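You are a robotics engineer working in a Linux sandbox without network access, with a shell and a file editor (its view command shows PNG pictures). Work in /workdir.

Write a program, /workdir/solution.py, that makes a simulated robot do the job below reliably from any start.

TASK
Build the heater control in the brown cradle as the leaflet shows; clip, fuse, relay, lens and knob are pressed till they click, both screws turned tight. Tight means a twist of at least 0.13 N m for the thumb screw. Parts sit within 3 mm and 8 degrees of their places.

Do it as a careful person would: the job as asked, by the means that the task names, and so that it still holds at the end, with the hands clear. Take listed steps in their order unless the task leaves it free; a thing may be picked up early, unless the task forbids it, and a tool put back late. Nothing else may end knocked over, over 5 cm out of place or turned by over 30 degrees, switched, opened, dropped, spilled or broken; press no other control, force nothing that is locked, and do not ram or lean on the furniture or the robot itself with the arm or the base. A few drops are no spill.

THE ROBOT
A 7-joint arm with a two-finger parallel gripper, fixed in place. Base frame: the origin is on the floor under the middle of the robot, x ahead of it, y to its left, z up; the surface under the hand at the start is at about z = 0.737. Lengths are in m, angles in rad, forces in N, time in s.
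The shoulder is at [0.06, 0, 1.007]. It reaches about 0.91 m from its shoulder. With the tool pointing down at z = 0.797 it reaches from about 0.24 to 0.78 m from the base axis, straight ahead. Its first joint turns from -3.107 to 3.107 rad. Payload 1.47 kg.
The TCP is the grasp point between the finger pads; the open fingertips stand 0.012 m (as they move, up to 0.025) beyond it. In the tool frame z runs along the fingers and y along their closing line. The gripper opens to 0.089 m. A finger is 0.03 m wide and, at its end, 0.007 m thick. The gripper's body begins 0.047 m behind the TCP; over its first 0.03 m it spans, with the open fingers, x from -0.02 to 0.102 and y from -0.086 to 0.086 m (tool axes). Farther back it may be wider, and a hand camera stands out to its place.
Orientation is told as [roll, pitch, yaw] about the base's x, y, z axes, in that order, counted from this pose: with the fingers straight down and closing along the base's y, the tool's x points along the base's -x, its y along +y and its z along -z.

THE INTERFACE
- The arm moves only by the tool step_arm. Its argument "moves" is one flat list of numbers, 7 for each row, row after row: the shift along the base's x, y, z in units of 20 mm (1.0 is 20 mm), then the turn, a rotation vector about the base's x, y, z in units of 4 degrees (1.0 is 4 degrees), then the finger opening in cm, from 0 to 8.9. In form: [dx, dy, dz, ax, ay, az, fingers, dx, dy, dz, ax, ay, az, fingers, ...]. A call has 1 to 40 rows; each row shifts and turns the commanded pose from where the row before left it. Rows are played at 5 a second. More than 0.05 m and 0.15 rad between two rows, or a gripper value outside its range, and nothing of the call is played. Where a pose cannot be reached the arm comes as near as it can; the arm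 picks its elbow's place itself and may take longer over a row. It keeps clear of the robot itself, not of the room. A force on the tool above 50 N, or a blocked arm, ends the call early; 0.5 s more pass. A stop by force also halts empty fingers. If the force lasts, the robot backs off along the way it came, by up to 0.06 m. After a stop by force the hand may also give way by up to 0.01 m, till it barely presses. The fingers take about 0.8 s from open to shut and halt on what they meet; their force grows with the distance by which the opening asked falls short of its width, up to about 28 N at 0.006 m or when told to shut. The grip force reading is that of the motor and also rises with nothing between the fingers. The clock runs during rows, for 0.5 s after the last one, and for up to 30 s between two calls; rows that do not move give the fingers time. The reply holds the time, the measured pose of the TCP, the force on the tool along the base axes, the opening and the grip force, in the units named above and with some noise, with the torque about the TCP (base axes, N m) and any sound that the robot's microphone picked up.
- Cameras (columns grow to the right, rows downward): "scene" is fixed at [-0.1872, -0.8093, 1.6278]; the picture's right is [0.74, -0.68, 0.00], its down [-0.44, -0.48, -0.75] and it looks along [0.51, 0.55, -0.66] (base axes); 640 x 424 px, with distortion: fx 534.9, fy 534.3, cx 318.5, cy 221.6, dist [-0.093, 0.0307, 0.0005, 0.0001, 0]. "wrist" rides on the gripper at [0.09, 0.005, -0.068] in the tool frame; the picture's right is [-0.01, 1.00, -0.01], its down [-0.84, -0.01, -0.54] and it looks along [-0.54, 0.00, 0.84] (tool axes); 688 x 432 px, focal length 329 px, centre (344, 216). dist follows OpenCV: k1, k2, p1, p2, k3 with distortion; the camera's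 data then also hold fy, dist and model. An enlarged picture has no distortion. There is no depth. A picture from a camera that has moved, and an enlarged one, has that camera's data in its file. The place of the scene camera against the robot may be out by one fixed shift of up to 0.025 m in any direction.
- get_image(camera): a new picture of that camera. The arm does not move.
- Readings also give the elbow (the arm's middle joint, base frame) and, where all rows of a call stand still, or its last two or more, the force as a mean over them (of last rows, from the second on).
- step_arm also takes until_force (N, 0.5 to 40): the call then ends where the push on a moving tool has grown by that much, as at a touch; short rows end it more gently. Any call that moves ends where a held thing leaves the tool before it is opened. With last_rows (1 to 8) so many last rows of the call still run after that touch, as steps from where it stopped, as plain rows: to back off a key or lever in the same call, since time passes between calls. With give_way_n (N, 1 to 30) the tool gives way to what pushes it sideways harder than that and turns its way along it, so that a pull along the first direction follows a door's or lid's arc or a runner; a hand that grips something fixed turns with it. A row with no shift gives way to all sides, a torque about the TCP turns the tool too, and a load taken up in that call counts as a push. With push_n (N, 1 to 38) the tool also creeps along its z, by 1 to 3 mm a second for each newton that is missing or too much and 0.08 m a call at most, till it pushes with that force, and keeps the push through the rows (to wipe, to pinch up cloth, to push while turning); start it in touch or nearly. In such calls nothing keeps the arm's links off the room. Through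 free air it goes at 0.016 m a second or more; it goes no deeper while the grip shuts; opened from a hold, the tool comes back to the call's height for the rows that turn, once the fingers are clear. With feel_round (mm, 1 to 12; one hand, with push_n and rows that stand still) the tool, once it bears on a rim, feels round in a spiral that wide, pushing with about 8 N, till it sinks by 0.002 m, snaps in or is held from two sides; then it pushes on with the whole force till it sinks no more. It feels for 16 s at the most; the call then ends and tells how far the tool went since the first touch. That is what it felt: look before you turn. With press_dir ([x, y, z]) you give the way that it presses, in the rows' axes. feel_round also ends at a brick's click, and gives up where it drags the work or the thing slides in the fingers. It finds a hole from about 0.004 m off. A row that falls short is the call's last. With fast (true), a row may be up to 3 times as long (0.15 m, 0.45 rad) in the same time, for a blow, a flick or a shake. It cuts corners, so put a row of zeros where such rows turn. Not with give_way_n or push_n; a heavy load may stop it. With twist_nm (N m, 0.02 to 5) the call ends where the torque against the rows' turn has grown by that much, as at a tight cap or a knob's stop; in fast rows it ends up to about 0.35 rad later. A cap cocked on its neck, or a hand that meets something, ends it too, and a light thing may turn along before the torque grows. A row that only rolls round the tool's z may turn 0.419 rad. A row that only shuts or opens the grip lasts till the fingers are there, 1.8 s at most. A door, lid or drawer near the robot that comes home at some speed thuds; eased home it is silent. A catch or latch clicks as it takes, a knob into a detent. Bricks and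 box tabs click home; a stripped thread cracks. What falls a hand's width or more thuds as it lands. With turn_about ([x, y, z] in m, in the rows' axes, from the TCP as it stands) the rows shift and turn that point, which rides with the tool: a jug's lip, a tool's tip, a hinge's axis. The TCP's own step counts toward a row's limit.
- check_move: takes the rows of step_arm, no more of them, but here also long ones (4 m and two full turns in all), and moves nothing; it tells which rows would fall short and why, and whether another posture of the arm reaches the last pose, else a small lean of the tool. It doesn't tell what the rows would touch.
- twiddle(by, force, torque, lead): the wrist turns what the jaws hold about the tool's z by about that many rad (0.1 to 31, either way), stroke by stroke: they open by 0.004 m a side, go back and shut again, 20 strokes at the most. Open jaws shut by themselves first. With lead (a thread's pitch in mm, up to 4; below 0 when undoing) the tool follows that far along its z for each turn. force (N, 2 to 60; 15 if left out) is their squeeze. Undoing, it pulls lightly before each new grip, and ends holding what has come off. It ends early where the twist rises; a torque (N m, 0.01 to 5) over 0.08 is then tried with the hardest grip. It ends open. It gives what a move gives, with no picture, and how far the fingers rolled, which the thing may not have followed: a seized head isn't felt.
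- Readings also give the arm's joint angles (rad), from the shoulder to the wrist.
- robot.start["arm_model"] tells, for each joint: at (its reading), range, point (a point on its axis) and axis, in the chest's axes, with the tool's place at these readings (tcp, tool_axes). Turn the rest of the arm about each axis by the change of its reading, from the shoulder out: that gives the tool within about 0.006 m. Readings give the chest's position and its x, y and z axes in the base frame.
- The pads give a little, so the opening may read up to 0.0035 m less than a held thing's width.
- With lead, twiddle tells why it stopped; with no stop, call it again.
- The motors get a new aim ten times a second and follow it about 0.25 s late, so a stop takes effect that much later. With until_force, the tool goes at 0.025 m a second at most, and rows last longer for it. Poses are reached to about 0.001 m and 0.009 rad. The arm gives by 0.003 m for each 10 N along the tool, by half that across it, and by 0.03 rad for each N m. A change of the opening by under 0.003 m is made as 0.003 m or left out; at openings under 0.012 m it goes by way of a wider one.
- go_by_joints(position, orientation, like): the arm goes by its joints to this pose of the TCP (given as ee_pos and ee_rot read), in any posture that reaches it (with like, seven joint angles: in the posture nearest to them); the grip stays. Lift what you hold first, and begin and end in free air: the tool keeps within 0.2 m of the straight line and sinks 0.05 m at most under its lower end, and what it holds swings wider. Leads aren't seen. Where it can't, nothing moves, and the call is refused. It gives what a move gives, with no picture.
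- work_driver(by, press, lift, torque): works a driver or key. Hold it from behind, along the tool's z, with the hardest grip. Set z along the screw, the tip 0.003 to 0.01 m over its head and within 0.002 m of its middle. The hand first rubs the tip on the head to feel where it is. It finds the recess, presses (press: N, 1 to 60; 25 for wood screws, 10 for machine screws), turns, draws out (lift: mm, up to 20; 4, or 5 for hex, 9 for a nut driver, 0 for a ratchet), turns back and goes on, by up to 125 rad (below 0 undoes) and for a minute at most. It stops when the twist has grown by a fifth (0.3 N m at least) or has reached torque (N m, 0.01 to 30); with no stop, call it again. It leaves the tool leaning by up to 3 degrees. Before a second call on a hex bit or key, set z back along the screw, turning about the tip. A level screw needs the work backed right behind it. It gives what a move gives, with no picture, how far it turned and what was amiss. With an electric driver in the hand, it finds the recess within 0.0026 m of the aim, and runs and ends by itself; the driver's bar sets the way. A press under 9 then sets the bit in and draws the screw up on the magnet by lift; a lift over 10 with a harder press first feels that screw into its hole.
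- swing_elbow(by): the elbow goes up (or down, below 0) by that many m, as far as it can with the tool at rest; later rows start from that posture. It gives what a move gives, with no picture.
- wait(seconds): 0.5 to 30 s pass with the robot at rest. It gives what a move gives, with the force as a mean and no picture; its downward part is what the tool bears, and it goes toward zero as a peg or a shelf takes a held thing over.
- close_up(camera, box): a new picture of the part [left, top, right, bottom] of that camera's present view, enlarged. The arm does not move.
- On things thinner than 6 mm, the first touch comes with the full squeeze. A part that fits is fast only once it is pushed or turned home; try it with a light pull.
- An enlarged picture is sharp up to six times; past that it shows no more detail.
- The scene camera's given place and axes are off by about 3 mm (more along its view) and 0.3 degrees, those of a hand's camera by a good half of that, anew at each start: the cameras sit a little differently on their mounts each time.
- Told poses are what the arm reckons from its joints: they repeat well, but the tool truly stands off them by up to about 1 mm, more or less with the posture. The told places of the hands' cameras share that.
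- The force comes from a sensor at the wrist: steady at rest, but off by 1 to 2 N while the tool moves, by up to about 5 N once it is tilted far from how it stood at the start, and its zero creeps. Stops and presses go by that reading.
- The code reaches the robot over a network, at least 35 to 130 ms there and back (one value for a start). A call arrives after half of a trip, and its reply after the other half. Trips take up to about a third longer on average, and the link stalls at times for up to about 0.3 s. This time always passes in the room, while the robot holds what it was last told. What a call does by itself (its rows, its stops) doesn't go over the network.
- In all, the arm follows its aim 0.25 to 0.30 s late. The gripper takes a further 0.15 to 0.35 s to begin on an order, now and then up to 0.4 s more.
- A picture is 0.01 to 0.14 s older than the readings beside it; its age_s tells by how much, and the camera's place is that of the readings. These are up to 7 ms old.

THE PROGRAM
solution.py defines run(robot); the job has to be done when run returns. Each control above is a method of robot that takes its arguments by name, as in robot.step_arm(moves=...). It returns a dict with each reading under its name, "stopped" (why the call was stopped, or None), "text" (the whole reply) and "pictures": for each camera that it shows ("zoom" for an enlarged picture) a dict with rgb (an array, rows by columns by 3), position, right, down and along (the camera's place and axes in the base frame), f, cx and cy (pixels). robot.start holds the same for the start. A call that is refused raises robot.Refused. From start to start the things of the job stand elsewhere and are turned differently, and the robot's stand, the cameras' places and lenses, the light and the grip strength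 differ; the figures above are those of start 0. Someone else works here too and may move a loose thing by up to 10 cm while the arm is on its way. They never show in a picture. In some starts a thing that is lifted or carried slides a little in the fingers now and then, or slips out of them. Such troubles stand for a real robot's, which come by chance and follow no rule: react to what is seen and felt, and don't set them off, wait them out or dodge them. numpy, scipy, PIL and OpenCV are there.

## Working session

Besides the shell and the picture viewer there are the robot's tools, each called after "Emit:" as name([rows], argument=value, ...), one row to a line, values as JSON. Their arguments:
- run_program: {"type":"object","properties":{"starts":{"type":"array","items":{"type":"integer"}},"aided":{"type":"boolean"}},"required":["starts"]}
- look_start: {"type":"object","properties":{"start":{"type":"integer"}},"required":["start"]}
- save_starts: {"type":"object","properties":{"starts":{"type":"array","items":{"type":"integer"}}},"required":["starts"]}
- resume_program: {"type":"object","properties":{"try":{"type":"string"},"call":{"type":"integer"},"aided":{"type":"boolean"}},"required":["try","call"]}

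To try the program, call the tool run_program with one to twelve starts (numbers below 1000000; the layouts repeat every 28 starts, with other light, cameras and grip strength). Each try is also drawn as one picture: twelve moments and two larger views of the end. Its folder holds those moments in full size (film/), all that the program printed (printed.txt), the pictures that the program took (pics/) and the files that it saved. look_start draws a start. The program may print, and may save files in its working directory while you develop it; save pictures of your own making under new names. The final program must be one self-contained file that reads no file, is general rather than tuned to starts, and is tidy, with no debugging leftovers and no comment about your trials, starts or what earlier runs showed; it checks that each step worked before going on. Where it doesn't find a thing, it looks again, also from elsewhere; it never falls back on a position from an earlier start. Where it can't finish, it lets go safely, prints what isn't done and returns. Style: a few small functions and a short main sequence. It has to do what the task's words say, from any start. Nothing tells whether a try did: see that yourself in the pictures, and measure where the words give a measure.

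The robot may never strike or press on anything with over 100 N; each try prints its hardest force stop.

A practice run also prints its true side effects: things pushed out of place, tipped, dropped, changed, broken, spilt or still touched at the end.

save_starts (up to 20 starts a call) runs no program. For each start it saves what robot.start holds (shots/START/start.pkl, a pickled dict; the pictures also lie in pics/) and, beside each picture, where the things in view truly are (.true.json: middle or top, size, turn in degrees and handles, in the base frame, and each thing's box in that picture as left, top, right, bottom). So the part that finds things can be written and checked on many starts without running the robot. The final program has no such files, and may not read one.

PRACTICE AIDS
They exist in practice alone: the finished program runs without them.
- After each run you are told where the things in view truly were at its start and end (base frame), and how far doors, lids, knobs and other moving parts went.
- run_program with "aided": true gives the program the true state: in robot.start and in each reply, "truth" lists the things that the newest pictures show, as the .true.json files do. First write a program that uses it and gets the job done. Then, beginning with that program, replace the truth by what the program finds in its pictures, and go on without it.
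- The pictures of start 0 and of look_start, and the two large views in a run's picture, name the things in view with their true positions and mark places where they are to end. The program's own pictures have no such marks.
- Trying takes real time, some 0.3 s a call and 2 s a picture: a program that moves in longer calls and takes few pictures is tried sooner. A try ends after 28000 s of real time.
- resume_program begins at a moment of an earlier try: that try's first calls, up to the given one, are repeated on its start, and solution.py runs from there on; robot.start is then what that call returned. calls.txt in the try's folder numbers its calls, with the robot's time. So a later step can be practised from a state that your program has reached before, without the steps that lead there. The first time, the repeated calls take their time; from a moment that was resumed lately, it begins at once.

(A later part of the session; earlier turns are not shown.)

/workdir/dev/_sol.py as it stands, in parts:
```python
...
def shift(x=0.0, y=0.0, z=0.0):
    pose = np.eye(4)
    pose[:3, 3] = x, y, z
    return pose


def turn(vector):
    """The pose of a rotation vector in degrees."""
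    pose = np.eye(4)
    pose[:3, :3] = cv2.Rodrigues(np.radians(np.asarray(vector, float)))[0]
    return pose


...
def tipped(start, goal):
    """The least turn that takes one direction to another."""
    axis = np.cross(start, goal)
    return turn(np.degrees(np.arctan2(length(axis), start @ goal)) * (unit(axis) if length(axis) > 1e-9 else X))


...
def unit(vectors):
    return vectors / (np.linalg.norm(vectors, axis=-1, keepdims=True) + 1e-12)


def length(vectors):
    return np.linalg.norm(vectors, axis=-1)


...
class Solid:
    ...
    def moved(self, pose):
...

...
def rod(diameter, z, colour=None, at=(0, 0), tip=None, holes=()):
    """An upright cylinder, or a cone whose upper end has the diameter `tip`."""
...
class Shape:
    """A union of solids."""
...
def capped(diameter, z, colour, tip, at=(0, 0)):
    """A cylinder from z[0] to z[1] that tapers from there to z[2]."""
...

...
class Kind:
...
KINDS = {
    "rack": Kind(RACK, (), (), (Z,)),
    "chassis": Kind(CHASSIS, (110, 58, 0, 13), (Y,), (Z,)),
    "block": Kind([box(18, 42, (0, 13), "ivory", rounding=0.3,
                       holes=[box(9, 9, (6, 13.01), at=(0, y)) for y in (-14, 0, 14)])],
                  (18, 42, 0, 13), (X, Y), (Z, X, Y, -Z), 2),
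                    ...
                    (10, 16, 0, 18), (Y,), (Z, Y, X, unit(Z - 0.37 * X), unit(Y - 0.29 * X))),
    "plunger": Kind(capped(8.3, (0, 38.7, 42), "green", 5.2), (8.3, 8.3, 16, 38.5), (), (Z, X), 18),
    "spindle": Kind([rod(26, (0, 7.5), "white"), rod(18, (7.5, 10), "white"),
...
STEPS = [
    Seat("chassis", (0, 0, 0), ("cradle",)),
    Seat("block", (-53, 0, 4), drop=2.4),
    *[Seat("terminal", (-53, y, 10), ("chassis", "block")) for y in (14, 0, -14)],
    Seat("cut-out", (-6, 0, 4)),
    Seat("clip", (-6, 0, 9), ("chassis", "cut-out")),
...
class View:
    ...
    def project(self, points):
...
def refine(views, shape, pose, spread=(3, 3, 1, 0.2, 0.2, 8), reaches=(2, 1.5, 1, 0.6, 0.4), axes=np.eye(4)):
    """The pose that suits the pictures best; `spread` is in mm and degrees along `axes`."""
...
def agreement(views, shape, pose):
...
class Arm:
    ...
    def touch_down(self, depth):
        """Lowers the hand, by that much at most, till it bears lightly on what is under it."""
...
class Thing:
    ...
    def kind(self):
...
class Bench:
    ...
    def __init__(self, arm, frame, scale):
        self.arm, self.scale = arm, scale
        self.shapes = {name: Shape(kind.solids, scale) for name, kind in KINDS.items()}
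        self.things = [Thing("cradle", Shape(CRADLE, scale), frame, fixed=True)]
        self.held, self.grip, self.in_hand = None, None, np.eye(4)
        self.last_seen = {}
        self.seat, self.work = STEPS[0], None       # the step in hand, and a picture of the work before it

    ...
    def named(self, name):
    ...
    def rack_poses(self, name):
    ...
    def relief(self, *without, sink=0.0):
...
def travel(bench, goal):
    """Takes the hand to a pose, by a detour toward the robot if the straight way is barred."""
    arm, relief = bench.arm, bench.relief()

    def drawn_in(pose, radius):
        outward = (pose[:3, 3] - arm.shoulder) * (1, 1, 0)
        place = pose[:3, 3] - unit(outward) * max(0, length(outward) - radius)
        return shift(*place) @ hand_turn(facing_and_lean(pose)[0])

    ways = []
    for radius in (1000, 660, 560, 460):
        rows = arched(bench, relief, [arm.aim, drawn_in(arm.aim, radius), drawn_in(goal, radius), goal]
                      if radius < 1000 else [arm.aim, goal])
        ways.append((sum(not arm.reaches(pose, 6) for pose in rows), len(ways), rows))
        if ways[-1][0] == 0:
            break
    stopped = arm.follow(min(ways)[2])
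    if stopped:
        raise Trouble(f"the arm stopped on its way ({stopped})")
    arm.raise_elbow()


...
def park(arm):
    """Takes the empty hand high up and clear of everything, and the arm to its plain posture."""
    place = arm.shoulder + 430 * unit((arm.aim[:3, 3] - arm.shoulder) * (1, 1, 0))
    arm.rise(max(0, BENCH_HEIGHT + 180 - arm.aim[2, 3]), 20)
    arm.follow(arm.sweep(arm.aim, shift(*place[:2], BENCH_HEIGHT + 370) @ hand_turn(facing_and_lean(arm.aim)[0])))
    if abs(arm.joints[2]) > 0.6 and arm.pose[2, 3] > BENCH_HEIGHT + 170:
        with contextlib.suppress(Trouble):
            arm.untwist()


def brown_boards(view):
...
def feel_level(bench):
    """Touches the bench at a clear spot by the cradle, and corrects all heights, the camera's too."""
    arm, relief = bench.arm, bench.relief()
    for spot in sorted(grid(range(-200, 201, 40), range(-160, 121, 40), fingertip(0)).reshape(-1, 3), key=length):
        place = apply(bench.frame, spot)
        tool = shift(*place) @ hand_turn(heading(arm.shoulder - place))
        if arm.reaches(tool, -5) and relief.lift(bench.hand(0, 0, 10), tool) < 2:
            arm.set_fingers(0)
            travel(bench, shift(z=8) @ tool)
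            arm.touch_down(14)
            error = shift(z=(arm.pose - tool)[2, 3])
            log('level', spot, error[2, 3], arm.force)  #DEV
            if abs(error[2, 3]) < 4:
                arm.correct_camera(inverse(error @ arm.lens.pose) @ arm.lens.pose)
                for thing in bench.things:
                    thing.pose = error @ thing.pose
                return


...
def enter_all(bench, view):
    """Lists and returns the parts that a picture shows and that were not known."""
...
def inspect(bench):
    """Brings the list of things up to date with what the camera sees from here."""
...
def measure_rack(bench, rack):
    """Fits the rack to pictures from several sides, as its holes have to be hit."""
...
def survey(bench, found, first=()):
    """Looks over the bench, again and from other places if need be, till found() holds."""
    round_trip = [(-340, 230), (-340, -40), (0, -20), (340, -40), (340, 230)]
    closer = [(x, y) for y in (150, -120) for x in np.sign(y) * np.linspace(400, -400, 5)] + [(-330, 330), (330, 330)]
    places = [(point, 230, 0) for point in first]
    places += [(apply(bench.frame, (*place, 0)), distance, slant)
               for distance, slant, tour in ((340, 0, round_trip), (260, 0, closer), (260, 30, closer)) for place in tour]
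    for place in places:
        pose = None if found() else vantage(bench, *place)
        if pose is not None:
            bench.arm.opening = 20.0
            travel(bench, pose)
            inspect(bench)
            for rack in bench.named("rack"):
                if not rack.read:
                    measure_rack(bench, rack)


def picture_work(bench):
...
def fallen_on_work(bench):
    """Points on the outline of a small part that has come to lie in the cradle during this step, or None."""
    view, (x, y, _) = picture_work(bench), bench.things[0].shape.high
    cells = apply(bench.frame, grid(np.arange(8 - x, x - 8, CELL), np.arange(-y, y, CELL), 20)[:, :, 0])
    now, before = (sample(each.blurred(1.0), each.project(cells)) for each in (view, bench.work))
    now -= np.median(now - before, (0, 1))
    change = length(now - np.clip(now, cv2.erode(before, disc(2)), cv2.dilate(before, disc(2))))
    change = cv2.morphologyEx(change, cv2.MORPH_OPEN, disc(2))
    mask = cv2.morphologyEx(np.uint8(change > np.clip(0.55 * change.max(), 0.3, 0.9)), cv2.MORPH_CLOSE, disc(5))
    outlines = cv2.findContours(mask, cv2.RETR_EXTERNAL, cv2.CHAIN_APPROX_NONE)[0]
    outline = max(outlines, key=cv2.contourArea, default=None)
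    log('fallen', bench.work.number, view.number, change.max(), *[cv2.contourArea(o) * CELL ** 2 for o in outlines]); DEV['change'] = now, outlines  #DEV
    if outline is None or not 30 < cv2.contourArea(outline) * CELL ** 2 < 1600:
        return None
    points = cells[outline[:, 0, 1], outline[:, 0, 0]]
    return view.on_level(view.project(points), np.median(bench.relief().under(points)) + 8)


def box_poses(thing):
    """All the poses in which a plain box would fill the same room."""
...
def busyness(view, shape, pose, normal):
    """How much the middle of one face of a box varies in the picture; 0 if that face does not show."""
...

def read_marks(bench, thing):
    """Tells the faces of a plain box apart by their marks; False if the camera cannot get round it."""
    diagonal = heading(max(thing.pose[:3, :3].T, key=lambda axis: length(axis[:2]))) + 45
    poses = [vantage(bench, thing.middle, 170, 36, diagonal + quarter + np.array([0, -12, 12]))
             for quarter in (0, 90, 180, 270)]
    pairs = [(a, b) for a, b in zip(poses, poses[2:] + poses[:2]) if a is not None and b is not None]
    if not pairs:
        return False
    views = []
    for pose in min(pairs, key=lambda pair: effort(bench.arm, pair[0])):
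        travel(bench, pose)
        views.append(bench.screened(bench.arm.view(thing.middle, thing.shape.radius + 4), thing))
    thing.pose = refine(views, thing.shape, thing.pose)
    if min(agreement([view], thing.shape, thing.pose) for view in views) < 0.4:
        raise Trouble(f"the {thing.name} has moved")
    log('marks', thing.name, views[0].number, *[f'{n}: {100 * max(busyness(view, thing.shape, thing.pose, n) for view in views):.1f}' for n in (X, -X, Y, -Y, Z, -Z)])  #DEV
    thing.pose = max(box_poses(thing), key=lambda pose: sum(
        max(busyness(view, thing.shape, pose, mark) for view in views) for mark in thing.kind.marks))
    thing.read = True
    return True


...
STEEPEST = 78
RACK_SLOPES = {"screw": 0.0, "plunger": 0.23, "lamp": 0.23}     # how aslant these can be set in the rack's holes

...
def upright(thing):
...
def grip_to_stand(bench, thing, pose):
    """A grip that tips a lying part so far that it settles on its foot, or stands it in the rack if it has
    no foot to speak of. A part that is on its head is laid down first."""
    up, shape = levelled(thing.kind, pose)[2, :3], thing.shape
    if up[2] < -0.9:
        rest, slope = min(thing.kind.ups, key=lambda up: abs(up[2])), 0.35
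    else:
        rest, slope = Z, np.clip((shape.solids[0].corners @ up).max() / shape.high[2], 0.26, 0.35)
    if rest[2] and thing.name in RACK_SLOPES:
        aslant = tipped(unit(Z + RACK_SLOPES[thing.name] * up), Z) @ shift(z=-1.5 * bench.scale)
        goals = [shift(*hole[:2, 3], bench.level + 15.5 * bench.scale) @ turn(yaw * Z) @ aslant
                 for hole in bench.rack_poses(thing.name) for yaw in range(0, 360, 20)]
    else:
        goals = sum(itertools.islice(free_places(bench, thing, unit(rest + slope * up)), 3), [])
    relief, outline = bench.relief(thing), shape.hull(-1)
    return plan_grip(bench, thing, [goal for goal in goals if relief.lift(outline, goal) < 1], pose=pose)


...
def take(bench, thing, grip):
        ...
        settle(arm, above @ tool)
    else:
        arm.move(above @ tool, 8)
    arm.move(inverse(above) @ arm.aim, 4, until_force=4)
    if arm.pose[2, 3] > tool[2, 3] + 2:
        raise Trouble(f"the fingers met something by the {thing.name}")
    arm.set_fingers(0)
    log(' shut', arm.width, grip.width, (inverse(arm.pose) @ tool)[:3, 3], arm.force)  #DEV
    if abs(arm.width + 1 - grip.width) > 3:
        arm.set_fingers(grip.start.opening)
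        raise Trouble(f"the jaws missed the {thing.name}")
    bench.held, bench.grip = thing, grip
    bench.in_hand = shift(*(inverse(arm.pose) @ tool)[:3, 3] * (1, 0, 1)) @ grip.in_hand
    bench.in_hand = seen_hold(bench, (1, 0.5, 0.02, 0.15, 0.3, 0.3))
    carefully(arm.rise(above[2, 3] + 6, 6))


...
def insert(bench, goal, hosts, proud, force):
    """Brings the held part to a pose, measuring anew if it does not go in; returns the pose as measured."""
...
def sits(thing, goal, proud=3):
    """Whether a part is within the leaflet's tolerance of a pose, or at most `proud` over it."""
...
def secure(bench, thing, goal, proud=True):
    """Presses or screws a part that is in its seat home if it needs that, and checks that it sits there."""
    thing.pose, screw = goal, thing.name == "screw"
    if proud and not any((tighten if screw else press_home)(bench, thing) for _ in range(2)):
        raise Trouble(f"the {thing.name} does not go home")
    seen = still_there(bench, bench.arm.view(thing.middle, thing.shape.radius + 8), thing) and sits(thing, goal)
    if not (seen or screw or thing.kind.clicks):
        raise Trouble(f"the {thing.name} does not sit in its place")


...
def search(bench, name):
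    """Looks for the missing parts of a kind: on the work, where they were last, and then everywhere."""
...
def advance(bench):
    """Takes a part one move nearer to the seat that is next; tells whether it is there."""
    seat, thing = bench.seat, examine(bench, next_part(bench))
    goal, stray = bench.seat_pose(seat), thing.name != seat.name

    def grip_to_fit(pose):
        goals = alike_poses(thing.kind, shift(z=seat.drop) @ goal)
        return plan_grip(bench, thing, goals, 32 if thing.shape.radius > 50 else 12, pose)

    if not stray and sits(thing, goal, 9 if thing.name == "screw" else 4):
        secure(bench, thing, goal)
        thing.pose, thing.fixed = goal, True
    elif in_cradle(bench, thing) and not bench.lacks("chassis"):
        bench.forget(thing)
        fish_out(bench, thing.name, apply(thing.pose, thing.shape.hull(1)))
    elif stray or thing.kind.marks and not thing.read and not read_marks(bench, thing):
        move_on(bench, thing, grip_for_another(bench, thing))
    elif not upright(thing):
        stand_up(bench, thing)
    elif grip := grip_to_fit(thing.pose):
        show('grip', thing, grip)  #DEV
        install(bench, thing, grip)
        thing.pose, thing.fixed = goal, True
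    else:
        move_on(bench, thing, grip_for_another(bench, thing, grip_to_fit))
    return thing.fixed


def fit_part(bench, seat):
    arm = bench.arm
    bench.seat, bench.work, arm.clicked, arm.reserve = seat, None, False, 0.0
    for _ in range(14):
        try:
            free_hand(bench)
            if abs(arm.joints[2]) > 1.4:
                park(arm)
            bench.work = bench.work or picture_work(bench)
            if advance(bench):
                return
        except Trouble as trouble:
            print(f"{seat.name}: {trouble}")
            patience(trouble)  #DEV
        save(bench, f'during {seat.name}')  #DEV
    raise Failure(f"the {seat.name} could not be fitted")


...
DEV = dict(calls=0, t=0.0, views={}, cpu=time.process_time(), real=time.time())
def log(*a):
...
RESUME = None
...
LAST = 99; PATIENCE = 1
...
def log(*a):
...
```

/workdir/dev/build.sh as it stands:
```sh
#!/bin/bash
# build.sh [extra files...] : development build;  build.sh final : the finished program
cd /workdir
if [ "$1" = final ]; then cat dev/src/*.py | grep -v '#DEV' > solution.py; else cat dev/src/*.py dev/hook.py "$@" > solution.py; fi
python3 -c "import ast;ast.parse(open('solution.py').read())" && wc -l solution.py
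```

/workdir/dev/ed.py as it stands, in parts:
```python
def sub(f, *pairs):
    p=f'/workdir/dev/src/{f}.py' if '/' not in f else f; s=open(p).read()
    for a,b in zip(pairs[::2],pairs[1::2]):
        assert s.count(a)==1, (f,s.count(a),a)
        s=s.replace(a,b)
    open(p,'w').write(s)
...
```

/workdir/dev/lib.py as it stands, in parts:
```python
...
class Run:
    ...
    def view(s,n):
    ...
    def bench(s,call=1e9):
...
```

View /workdir/pics/m.png

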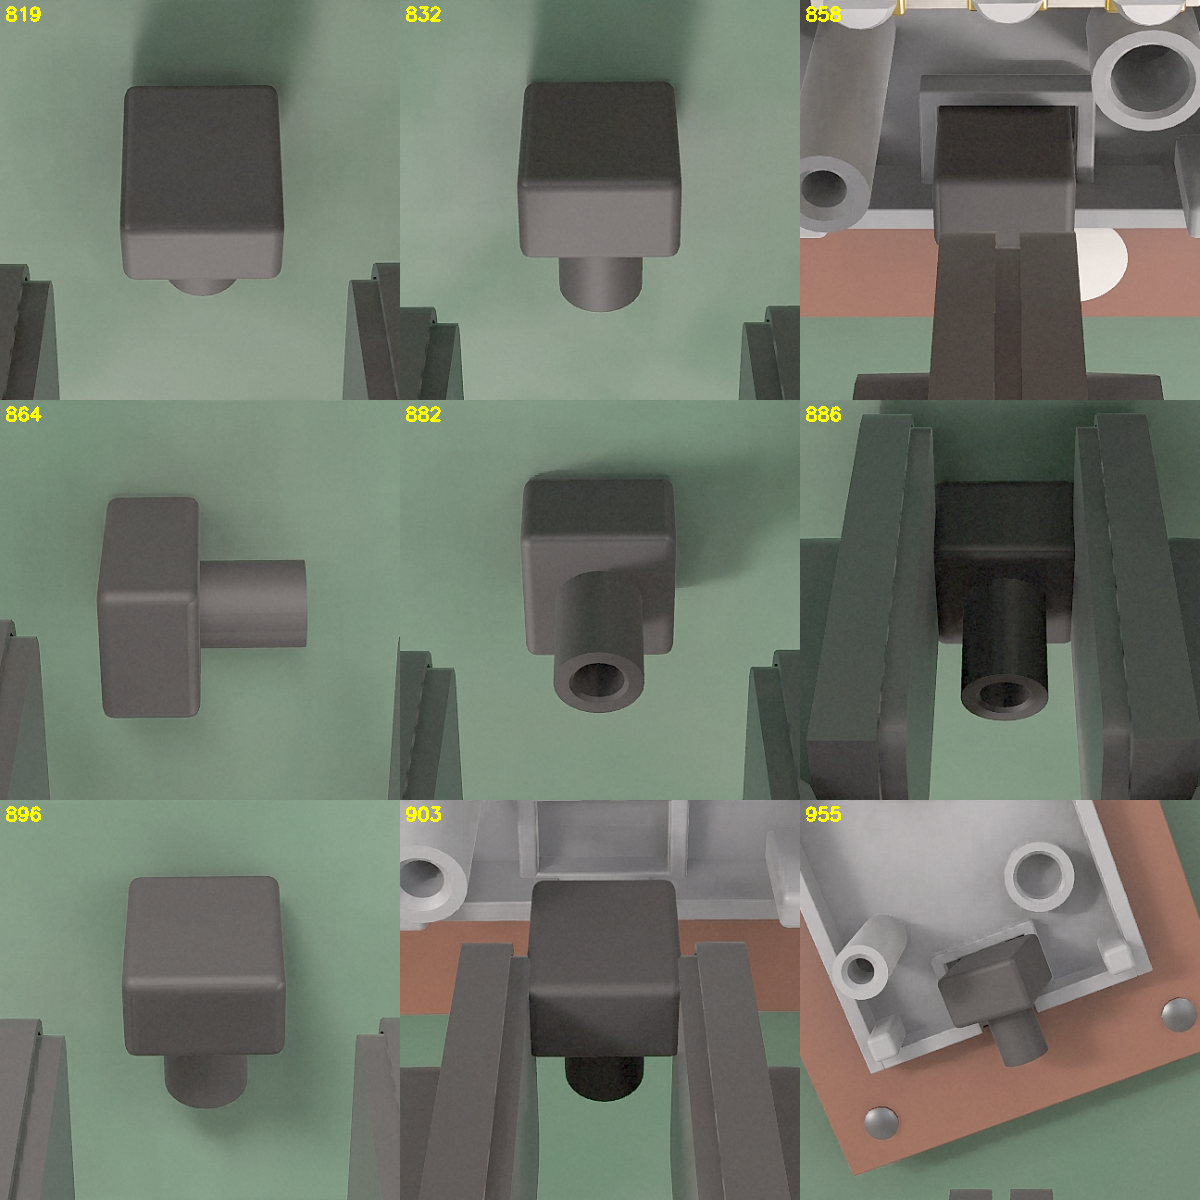

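```bash
cd /workdir/dev; cat > /tmp/e1.py <<'EOF'
import sys; sys.path.insert(0,'/workdir/dev')
from ed import *
sub('e_bench', '''    arm, relief = bench.arm, bench.relief()

    def drawn_in''', '''    arm, relief = bench.arm, bench.relief()
    if abs(arm.joints[2]) > 1.4 and (arm.opening or arm.width < 2):
        park(arm)

    def drawn_in''')
sub('j_main', '''            if abs(arm.joints[2]) > 1.4:
                park(arm)
''', '')
sub('g_search', '''            bench.arm.opening = 20.0
            travel(bench, pose)
            inspect(bench)
            for rack in bench.named("rack"):
                if not rack.read:
                    measure_rack(bench, rack)
''','''            bench.arm.opening = 20.0
            with contextlib.suppress(Trouble):
                travel(bench, pose)
                inspect(bench)
                for rack in bench.named("rack"):
                    if not rack.read:
                        measure_rack(bench, rack)
''')
sub('f_setup','''            travel(bench, shift(z=8) @ tool)
            arm.touch_down(14)
''','''            with contextlib.suppress(Trouble):
                travel(bench, shift(z=8) @ tool)
                arm.touch_down(14)
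''')
sub('b_kit','''    "plunger": Kind(capped(8.3, (0, 38.7, 42), "green", 5.2), (8.3, 8.3, 16, 38.5), (), (Z, X), 18),''',
'''    "plunger": Kind([*capped(8.3, (1, 38.7, 42), "green", 5.2), rod(7.1, (0, 1), "green", tip=8.3)],
                    (8.3, 8.3, 16, 38.5), (), (Z, X), 18),''')
sub('h_grip','''RACK_SLOPES = {"screw": 0.0, "plunger": 0.23, "lamp": 0.23}     # how aslant these can be set in the rack's holes''',
'''# The parts that cannot stand by themselves: whose holes in the rack take them, and how aslant.
STANDS = {"screw": ("screw", 0.0), "plunger": ("plunger", 0.23), "lamp": ("plunger", 0.36)}''',
'''    if rest[2] and thing.name in RACK_SLOPES:
        aslant = tipped(unit(Z + RACK_SLOPES[thing.name] * up), Z)''','''    if rest[2] and thing.name in STANDS:
        owner, slope = STANDS[thing.name]
        aslant = tipped(unit(Z + slope * up), Z)''','for hole in bench.rack_poses(thing.name) for yaw','for hole in bench.rack_poses(owner) for yaw')
EOF
python3 /tmp/e1.py; grep SAVE /workdir/runs/038_start3/log.txt | sed -n '/grommet/p' | head -5
cat > y.py <<'EOF'
PATIENCE=1; RESUME=('038_start3',873); LAST=12
_ex=examine; N=[0]
def examine(bench,thing):
    t=_ex(bench,thing)
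    log('TRUTH',[x for x in DEV.get('truth',[]) if 'grommet' in str(x)] if isinstance(DEV.get('truth'),list) else DEV.get('truth'))
    if not N[0]: t.pose=t.pose@shift(*t.shape.middle)@turn(180*X)@shift(*-t.shape.middle)
    N[0]+=1
    return t
EOF
./build.sh dev/y.py; python3 names.py
```

```text
[794 t1377 c152 r1066] SAVE before grommet
[809 t1400 c154 r1080] SAVE during grommet
[828 t1435 c163 r1110] SAVE during grommet
[842 t1454 c164 r1126] SAVE in grommet
[858 t1473 c164 r1143] SAVE before grommet
2188 solution.py
undefined set() unused {'sys', 'pose_key', 'run', '_', 'os', '__init__'}
```

Emit:
resume_program(try="038_start3", call=873, aided=true)

```text
start 3: the program ran to its end; ended at 1584 s after 54 calls; force stops 0; side effects: none; picture: runs/039_start3/film.png
truly, at the start (base frame, m): grey chassis middle [0.803, 0.348, 0.759], turned 29.0 degrees; ceramic terminal block middle [0.079, 0.496, 0.747], turned 14.0 degrees; brass terminal middle [0.339, 0.501, 0.757], turned 79.0 degrees; brass terminal middle [0.608, 0.071, 0.751], turned -114.0 degrees; brass terminal middle [0.41, 0.219, 0.751], turned -138.0 degrees; bimetal cut-out middle [0.241, 0.587, 0.75], turned 62.0 degrees; yellow capacitor middle [0.443, 0.386, 0.756], turned -57.0 degrees; cord grommet middle [0.254, 0.434, 0.75], turned -137.0 degrees; cord grommet middle [0.154, 0.472, 0.75], turned 122.0 degrees; neon lamp middle [0.665, 0.226, 0.753], turned 26.0 degrees; white cam spindle middle [0.204, 0.391, 0.767], turned 175.0 degrees; green reset plunger middle [0.549, 0.235, 0.77], turned -39.0 degrees; cream cover middle [0.214, 0.772, 0.754], turned -82.0 degrees; copper saddle clip middle [0.288, 0.578, 0.747], turned -92.0 degrees; red fuse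 carrier middle [0.21, 0.535, 0.746], turned -145.0 degrees; blue relay middle [0.329, 0.344, 0.75], turned 70.0 degrees
truly, at the end (base frame, m): grey chassis middle [0.393, 0.436, 0.765], turned -39.0 degrees; ceramic terminal block middle [0.353, 0.469, 0.757], turned 141.0 degrees; brass terminal middle [0.344, 0.459, 0.767], turned -129.0 degrees; brass terminal middle [0.353, 0.469, 0.767], turned -129.0 degrees; brass terminal middle [0.361, 0.48, 0.767], turned -129.0 degrees; bimetal cut-out middle [0.389, 0.44, 0.76], turned 140.0 degrees; yellow capacitor middle [0.416, 0.438, 0.76], turned -39.0 degrees; cord grommet middle [0.324, 0.493, 0.76], turned 141.0 degrees; cord grommet middle [0.463, 0.379, 0.76], turned -39.0 degrees; neon lamp middle [0.665, 0.226, 0.753], turned 26.0 degrees; white cam spindle middle [0.204, 0.391, 0.767], turned 175.0 degrees; green reset plunger middle [0.549, 0.235, 0.77], turned -39.0 degrees; cream cover middle [0.214, 0.772, 0.754], turned -82.0 degrees; copper saddle clip middle [0.389, 0.439, 0.763], turned -39.0 degrees; red fuse carrier middle [0.372, 0.453, 0.761], turned 141.0 degrees; blue relay middle [0.4, 0.418, 0.763], turned -39.0 degrees
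ALL DONE
```

```bash
cd /workdir/dev; cat /workdir/runs/039_start3/log.txt | grep -v identify | cut -c1-900
```

```text
[873 t0 c1 r788] SAVE resumed
[873 t0 c1 r788] SAVE before grommet
[877 t1507 c1 r793] fallen 875 877 0.05
[883 t1516 c4 r801] TRUTH [{'name': 'cord grommet', 'centre': [0.323, 0.493, 0.76], 'size': [0.021, 0.016, 0.018], 'yaw': 141.0, 'tilt': 0, 'foot_top_z': [0.751, 0.769]}, {'name': 'cord grommet', 'centre': [0.199, 0.489, 0.751], 'size': [0.021, 0.016, 0.018], 'yaw': 105.0, 'tilt': 90, 'foot_top_z': [0.741, 0.762]}]
[883 t1516 c5 r802] aside grommet merit 0.25 w 15.8 mid [-7.7 -0.  19.6] | f/l [-86. -10.] lift 7.0 gap 8 tw -15 | f/l [ 0. 64.] lift 0.6 gap 8 tw -150
[885 t1521 c5 r805]  take grommet 885 0.89 foot -0.0 [ 1. -0. -0.] [-0.2  -0.24 -0.  ]
[888 t1526 c5 r808]  shut 15.5 15.79 [-0.5   0.33 -0.44] [-0.4 -0.6 -0.3]
[889 t1526 c6 r808]  hold grommet 889 0.9 [-0.35  0.09 -0.  ] [0.   0.02 0.  ] 15.5
[892 t1535 c6 r815]  put [-0.38  0.06 -0.7 ] [-0.5 -1.1  1. ]
[894 t1538 c6 r817] SAVE during grommet
[896 t1542 c6 r819] TRUTH [{'name': 'cord grommet', 'centre': [0.323, 0.493, 0.76], 'size': [0.021, 0.016, 0.018], 'yaw': 141.0, 'tilt': 0, 'foot_top_z': [0.751, 0.769]}, {'name': 'cord grommet', 'centre': [0.15, 0.474, 0.749], 'size': [0.021, 0.016, 0.018], 'yaw': 0.0, 'tilt': 157, 'foot_top_z': [0.737, 0.761]}]
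[896 t1542 c7 r820] grip grommet merit 0.08 w 15.8 mid [ 4.3  0.  26.3] | f/l [ 0. 20.] lift 0.0 gap 8 tw -129 | f/l [-39.  -0.] lift 1.5 gap 5 tw -98
[898 t1545 c7 r822]  take grommet 898 0.88 foot 0.0 [-0.35  0.    0.94] [ 0.14 -0.07  0.  ]
[901 t1550 c7 r824]  shut 15.5 15.79 [-0.19 -0.17 -0.32] [-0.1 -0.6  0.1]
[902 t1550 c7 r824]  hold grommet 902 0.77 [-0.04  0.01  0.  ] [-0.01  0.04  0.03] 15.5
[905 t1555 c7 r829]  hold grommet 905 0.8 [-0.    0.29 -0.55] [-0.    2.27  0.03] 15.5
[906 t1555 c7 r833]  host chassis 906 0.84 [-0.45  0.2  -0.  ] [-0.    0.   -0.06]
[907 t1557 c7 r835]   settle [0.17 0.11 0.47] [-0.19  0.23  0.33]
[908 t1559 c7 r837]  down 0 [-0.33  0.73  2.57] [-2.9 -2.9  7.8]
[908 t1559 c7 r837] SAVE in grommet
[913 t1567 c7 r842]   settle [0.78 0.21 0.68] [-0.29 -0.11 -0.  ]
[914 t1569 c7 r843]   settle [-0.52  0.41 -0.02] [ 0.17 -0.29 -0.  ]
[915 t1570 c7 r843]   settle [ 0.38 -0.49 -0.02] [0.29 0.23 0.11]
[916 t1571 c7 r844]   settle [0.08 0.21 0.08] [ 0.29  0.23 -0.  ]
[917 t1573 c7 r845]  touch [0.18 0.21 2.78]
[923 t1578 c7 r852]  press False [0.18 0.31 0.18] [-2.9 -3.1 14.5] [-1.01 -0.85 -9.96]
[925 t1580 c7 r855]  there grommet 925 0.85 0.97
[925 t1580 c7 r855]  seat grommet [ 0.1   0.53 -0.04] 0.29
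[925 t1580 c7 r855] SAVE end
```

```bash
cd /workdir/dev; cat > t_.py <<'EOF'
from lib import *
import re
for run in ('038_start3','039_start3','038_start1','038_start2','036_start11','034_start5'):
  r=Run(run)
  for l in open(r.dir+'/log.txt'):
    m=re.search(r' take grommet (\d+) ',l)
    if not m: continue
    n=int(m[1]); b=r.bench(n); v=r.view(n); b.things=[t for t in b.things if t.name!='grommet' or t.fixed]
    ts=[t for t in enter_all(b,r.view(n-2 if n-2 in r.views else n-3)) if t.name=='grommet']
    if not ts: continue
    t=min(ts,key=lambda t:length(v.project(t.middle)-v.size/2))
    p=refine([v],t.shape,t.pose,(2,2,.02,2,2,4),(3,2,1.5,1,.6,.4))
    out=[]
    for z in np.arange(8,10.1,.25):
        s=Shape([KINDS['grommet'].solids[0],rod(9,(5,16),'black').moved(shift(z=z)@turn(90*Y))],b.scale)
        q=refine([v],s,p,(1,1,.2,.1,.1,2),(1,.6,.4,.3)); out.append(agreement([v],s,q))
    print(run,n,p[2,:3],np.array(out))
EOF
python3 t_.py
```

```text
038_start3 800 [ 0. -0.  1.] [0.86 0.87 0.9  0.92 0.93 0.92 0.9  0.87 0.86]
038_start3 819 [-0.37 -0.    0.93] [0.88 0.86 0.89 0.91 0.91 0.89 0.85 0.84 0.84]
038_start3 832 [ 0. -0.  1.] [0.86 0.87 0.89 0.92 0.93 0.93 0.91 0.87 0.86]
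038_start3 864 [-0.  0.  1.] [0.75 0.75 0.87 0.92 0.92 0.91 0.9  0.88 0.84]
038_start3 882 [ 1. -0. -0.] [0.76 0.77 0.82 0.89 0.9  0.91 0.85 0.76 0.76]
038_start3 896 [-0.39  0.    0.92] [0.85 0.85 0.88 0.91 0.91 0.91 0.88 0.85 0.84]
039_start3 885 [1. 0. 0.] [0.77 0.78 0.85 0.9  0.89 0.89 0.87 0.77 0.77]
039_start3 898 [-0.39  0.    0.92] [0.84 0.84 0.86 0.9  0.9  0.91 0.88 0.85 0.84]
038_start1 707 [ 0. -0.  1.] [0.85 0.86 0.9  0.91 0.91 0.91 0.87 0.85 0.84]
038_start1 726 [ 0. -0.  1.] [0.83 0.84 0.87 0.89 0.89 0.88 0.84 0.82 0.82]
038_start1 759 [-0.   -0.01  1.  ] [0.73 0.86 0.91 0.93 0.94 0.94 0.92 0.89 0.75]
038_start1 777 [-0.   -0.01  1.  ] [0.75 0.74 0.85 0.92 0.92 0.93 0.92 0.83 0.81]
038_start2 713 [0.02 0.   1.  ] [0.85 0.86 0.88 0.91 0.91 0.91 0.89 0.85 0.84]
038_start2 749 [-0. -0.  1.] [0.81 0.81 0.85 0.89 0.91 0.91 0.86 0.82 0.81]
038_start2 783 [ 0.  1. -0.] [0.82 0.85 0.88 0.89 0.89 0.9  0.88 0.83 0.8 ]
038_start2 797 [-0.01  1.    0.02] [0.78 0.82 0.85 0.95 0.95 0.94 0.8  0.78 0.79]
038_start2 811 [ 0. -0.  1.] [0.71 0.8  0.9  0.9  0.9  0.91 0.85 0.8  0.8 ]
038_start2 858 [-0.    1.   -0.01] [0.78 0.78 0.88 0.94 0.93 0.92 0.82 0.81 0.78]
038_start2 871 [0.   0.01 1.  ] [0.79 0.76 0.89 0.94 0.93 0.92 0.87 0.72 0.76]
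036_start11 419 [-0. -0.  1.] [0.79 0.81 0.87 0.89 0.9  0.9  0.87 0.81 0.79]
036_start11 450 [-0. -0.  1.] [0.73 0.84 0.89 0.91 0.9  0.9  0.89 0.86 0.8 ]
034_start5 455 [ 0.02 -0.    1.  ] [0.72 0.71 0.76 0.81 0.85 0.85 0.82 0.78 0.74]
034_start5 488 [ 0.   -0.02  1.  ] [0.73 0.79 0.86 0.9  0.91 0.91 0.89 0.83 0.78]
```

```bash
cd /workdir/dev; cat > t_.py <<'EOF'
import glob,re,collections,numpy as np
W=collections.defaultdict(list); D=collections.defaultdict(list)
for f in sorted(glob.glob('/workdir/runs/03[1-9]*/log.txt')):
    name=None; last=None
    for l in open(f):
        if m:=re.search(r' take (\S+) ',l): name=m[1]
        if m:=re.search(r' shut (\S+) (\S+)',l): W[name].append(round(float(m[1])-float(m[2]),1))
        if m:=re.search(r' down (\d+) \[\s*\S+\s+\S+\s+([-\d.]+)',l): D[name].append(round(float(m[2]),1))
for k in W:
    w=np.sort(W[k]); print(k,len(w),w[:3],np.median(w),w[-3:])
for k in D: print(k,' '.join(f'{a}' + (f'x{n}' if n>1 else '') for a,n in sorted(collections.Counter(np.round(np.array(D[k])*2.5)/2.5).items())))
EOF
python3 t_.py
```

```text
Traceback (most recent call last):
  File "/workdir/dev/t_.py", line 7, in <module>
    if m:=re.search(r' shut (\S+) (\S+)',l): W[name].append(round(float(m[1])-float(m[2]),1))
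                                                                  ~~~~~^^^^^^
ValueError: could not convert string to float: 'on'
```

```bash
cd /workdir/dev; sed -i "s/r' shut (\\\\S+) (\\\\S+)'/r'\\\\]  shut (\\\\S+) (\\\\S+)'/" t_.py; python3 t_.py
```

```text
chassis 29 [-0.4 -0.4 -0.3] -0.1 [0.1 0.3 0.3]
block 36 [-45.1 -45.1 -45.1] -0.2 [0.1 0.1 0.2]
terminal 121 [-7.8 -0.3 -0.3] -0.1 [0.2 0.2 0.2]
cover 17 [-0.4 -0.3 -0.2] 0.0 [0.1 0.3 0.3]
cut-out 29 [-0.4 -0.3 -0.2] 0.0 [0.2 0.3 0.3]
clip 57 [-0.1 -0.1 -0.1] 0.1 [0.3 0.3 0.3]
capacitor 30 [-0.3 -0.3 -0.2] 0.0 [0.2 0.2 0.2]
relay 57 [-0.3 -0.3 -0.3] -0.2 [0.2 0.2 0.4]
fuse 45 [-0.6 -0.4 -0.3] -0.1 [0.1 0.2 0.3]
grommet 79 [-9.5 -8.7 -8.7] 0.0 [0.2 0.3 2.6]
plunger 40 [-0.5 -0.5 -0.5] -0.1 [0.2 0.3 0.3]
spindle 23 [-5.6 -0.3 -0.3] 0.0 [0.1 0.1 0.1]
lamp 36 [-7.8 -6.8 -6.8] -0.2 [0.6 0.6 0.6]
screw 60 [-0.6 -0.6 -0.6] -0.2 [0. 0. 0.]
lens 11 [-0.7 -0.5 -0.5] -0.3 [-0.1 -0.   1.4]
knob 7 [0.3 0.3 0.3] 0.4 [0.4 0.4 1.5]
chassis -0.4 0.0x13 0.4x3 0.8 2.4 2.8 3.2 3.6 4.0x5
block -0.8 0.0x9 0.4x2 0.8x5 1.2 1.6 2.8 3.2x3 3.6x2 4.4 4.8 5.6x5
terminal -0.8x5 -0.4x9 0.0x37 0.4x7 4.8x4 5.2x3 5.6x4 6.0x5 6.4x2
cut-out -0.4x3 -0.0x6 0.4x3 0.8x2 3.2x2 3.6x2 4.0x4 4.4
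clip 0.0 0.8x4 1.2x8 1.6x4
capacitor -0.4 0.0x10 0.4x3 2.4 3.2x3 3.6x4 4.0x2 4.4x3 5.2
relay 0.8x3 1.2x8 1.6 2.0 2.4 3.2x3 3.6 4.0 4.8 5.2x2 6.0 6.4
fuse -0.0 0.4 0.8x5 1.2x4 1.6x3 2.8x2 3.2x3 3.6x2 4.0x5 4.8x4 5.2x2
grommet -0.8 1.2 1.6x2 2.0x2 2.4x12 2.8x15 3.2x3 3.6 4.0x3 8.4x3 8.8x11 9.2x7
plunger -2.0 -1.6x2 -1.2 -0.8 -0.4x2 -0.0x6 0.4 0.8x2 1.2 6.8 7.2x9 8.4x3 8.8x3 10.4 11.2x5 12.4
spindle -0.4x5 -0.0x9 4.0
lamp -1.6 -0.4x2 0.0x9 5.2 5.6x3
cover -0.0x7 0.4x3 0.8 2.8 16.8x2 17.2x2 17.6x3 18.0x4 18.4x11 18.8x8 19.2x11 19.6x7 20.0x21 20.4x6 20.8x5 21.2
screw -2.4x2 -2.0 -1.6x10 -1.2x3 -0.8x3 1.2 2.4x7 2.8x38 3.2x40 3.6x21 4.0x21 4.4x4 4.8x3 5.2x2 5.6x3 6.0 6.4x7 6.8x13 7.2x10 7.6x3 8.0x4 10.8
lens 0.4x4 0.8x2 1.2
knob 0.8x3 1.2x2 1.6x2
```

```bash
cd /workdir/dev; cat > /tmp/e1.py <<'EOF'
import sys; sys.path.insert(0,'/workdir/dev')
from ed import *
sub('i_handle','    if abs(arm.width + 1 - grip.width) > 3:','    if not -4 < arm.width - grip.width < (1.2 if thing.kind.jaws else 2):',
'''    if proud and not any((tighten if screw else press_home)(bench, thing) for _ in range(2)):
        raise Trouble''','''    bench.jammed = proud and not any((tighten if screw else press_home)(bench, thing) for _ in range(2))
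    if bench.jammed:
        raise Trouble''')
sub('e_bench','''        self.last_seen = {}
''','''        self.last_seen, self.jammed = {}, False
''')
sub('j_main','''sits(thing, goal, 9 if thing.name == "screw" else 4):''','''sits(thing, goal, 9 if thing.name == "screw" else 2 if bench.jammed else 4):''',
'''    elif stray or thing.kind.marks and not thing.read and not read_marks(bench, thing):''','''    elif stray or in_doubt(thing) and not read_marks(bench, thing):''')
sub('g_search','not 30 < cv2.contourArea','not 15 < cv2.contourArea',
'''def read_marks(bench, thing):
    """Tells the faces of a plain box apart by their marks; False if the camera cannot get round it."""
''','''def in_doubt(thing):
    """Whether it takes a look from the side to tell which way round a part lies."""
    return not thing.read and bool(thing.kind.marks or thing.name == "plunger" and not upright(thing))


def read_marks(bench, thing):
    """Tells a part's faces apart by their marks or its ends by their shape; False if the camera cannot get round it."""
    def likelihood(pose):
        if not thing.kind.marks:
            log(' end', pose[:3, 2], agreement(views, thing.shape, refine(views, thing.shape, pose)))  #DEV
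            return agreement(views, thing.shape, refine(views, thing.shape, pose))
        return sum(max(busyness(view, thing.shape, pose, mark) for view in views) for mark in thing.kind.marks)

''','''    thing.pose = max(box_poses(thing), key=lambda pose: sum(
        max(busyness(view, thing.shape, pose, mark) for view in views) for mark in thing.kind.marks))
    thing.read = True
''','''    thing.pose, thing.read = max(box_poses(thing), key=likelihood), True
''')
EOF
python3 /tmp/e1.py; grep SAVE /workdir/runs/038_start2/log.txt | grep lamp | head -3;  grep SAVE /workdir/runs/038_start1/log.txt | grep plunger | head -3
cat chaos.py > y.py; cat >> y.py <<'EOF'
_begin=begin
def begin(robot):
    global RESUME
    RESUME=RES
    b=_begin(robot); DONE.add(id(STEPS[sum(t.fixed for t in b.things)-3])); return b
EOF
cp y.py chaosr.py; echo "RES=('038_start2',1011); PATIENCE=25" >> y.py; ./build.sh dev/y.py; python3 names.py
```

```text
[996 t1655 c174 r1272] SAVE before lamp
[1011 t1680 c176 r1289] SAVE during lamp
[1024 t1738 c209 r1355] SAVE during lamp
[807 t1362 c145 r1063] SAVE before plunger
[822 t1385 c147 r1078] SAVE during plunger
[847 t1427 c151 r1113] SAVE during plunger
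2215 solution.py
undefined set() unused {'_', 'run', 'os', 'pose_key', 'sys', '__init__'}
```

Emit:
resume_program(try="038_start2", call=1011)

```text
start 2: the program ran to its end; ended at 2671 s after 467 calls; force stops 0; side effects: none; picture: runs/040_start2/film.png
truly, at the start (base frame, m): grey chassis middle [0.368, 0.628, 0.755], turned -106.0 degrees; ceramic terminal block middle [0.204, 0.682, 0.743], turned -72.0 degrees; brass terminal middle [0.669, 0.248, 0.747], turned -142.0 degrees; brass terminal middle [0.453, 0.076, 0.747], turned 77.0 degrees; brass terminal middle [0.332, 0.25, 0.747], turned -109.0 degrees; bimetal cut-out middle [0.235, 0.568, 0.745], turned -31.0 degrees; yellow capacitor middle [0.132, 0.626, 0.746], turned 75.0 degrees; cord grommet middle [0.349, 0.313, 0.745], turned -80.0 degrees; cord grommet middle [0.267, 0.458, 0.745], turned 179.0 degrees; neon lamp middle [0.424, 0.161, 0.749], turned 96.0 degrees; white cam spindle middle [0.245, 0.36, 0.763], turned -27.0 degrees; green reset plunger middle [0.598, 0.125, 0.766], turned -52.0 degrees; cream cover middle [0.838, 0.189, 0.75], turned -77.0 degrees; copper saddle clip middle [0.472, 0.487, 0.742], turned -86.0 degrees; red fuse carrier middle [0.455, 0.534, 0.741], turned -32.0 degrees; blue relay middle [0.315, 0.434, 0.745], turned 59.0 degrees
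truly, at the end (base frame, m): grey chassis middle [0.49, 0.354, 0.761], turned -52.0 degrees; cord grommet middle [0.548, 0.28, 0.756], turned -52.0 degrees; green reset plunger middle [0.431, 0.402, 0.768], turned -4.0 degrees; cream cover middle [0.49, 0.354, 0.769], turned -52.0 degrees; thumb screw middle [0.521, 0.285, 0.785], turned 111.0 degrees; thumb screw middle [0.459, 0.423, 0.785], turned -16.0 degrees; amber lens middle [0.547, 0.306, 0.788], turned -110.0 degrees; dial knob middle [0.519, 0.317, 0.796], turned -51.0 degrees
cover: TEST DROP
screw: TEST DROP
screw: the arm stopped on its way (out of reach)
screw: TEST DROP
lens: TEST DROP
knob: TEST DROP
ALL DONE
```

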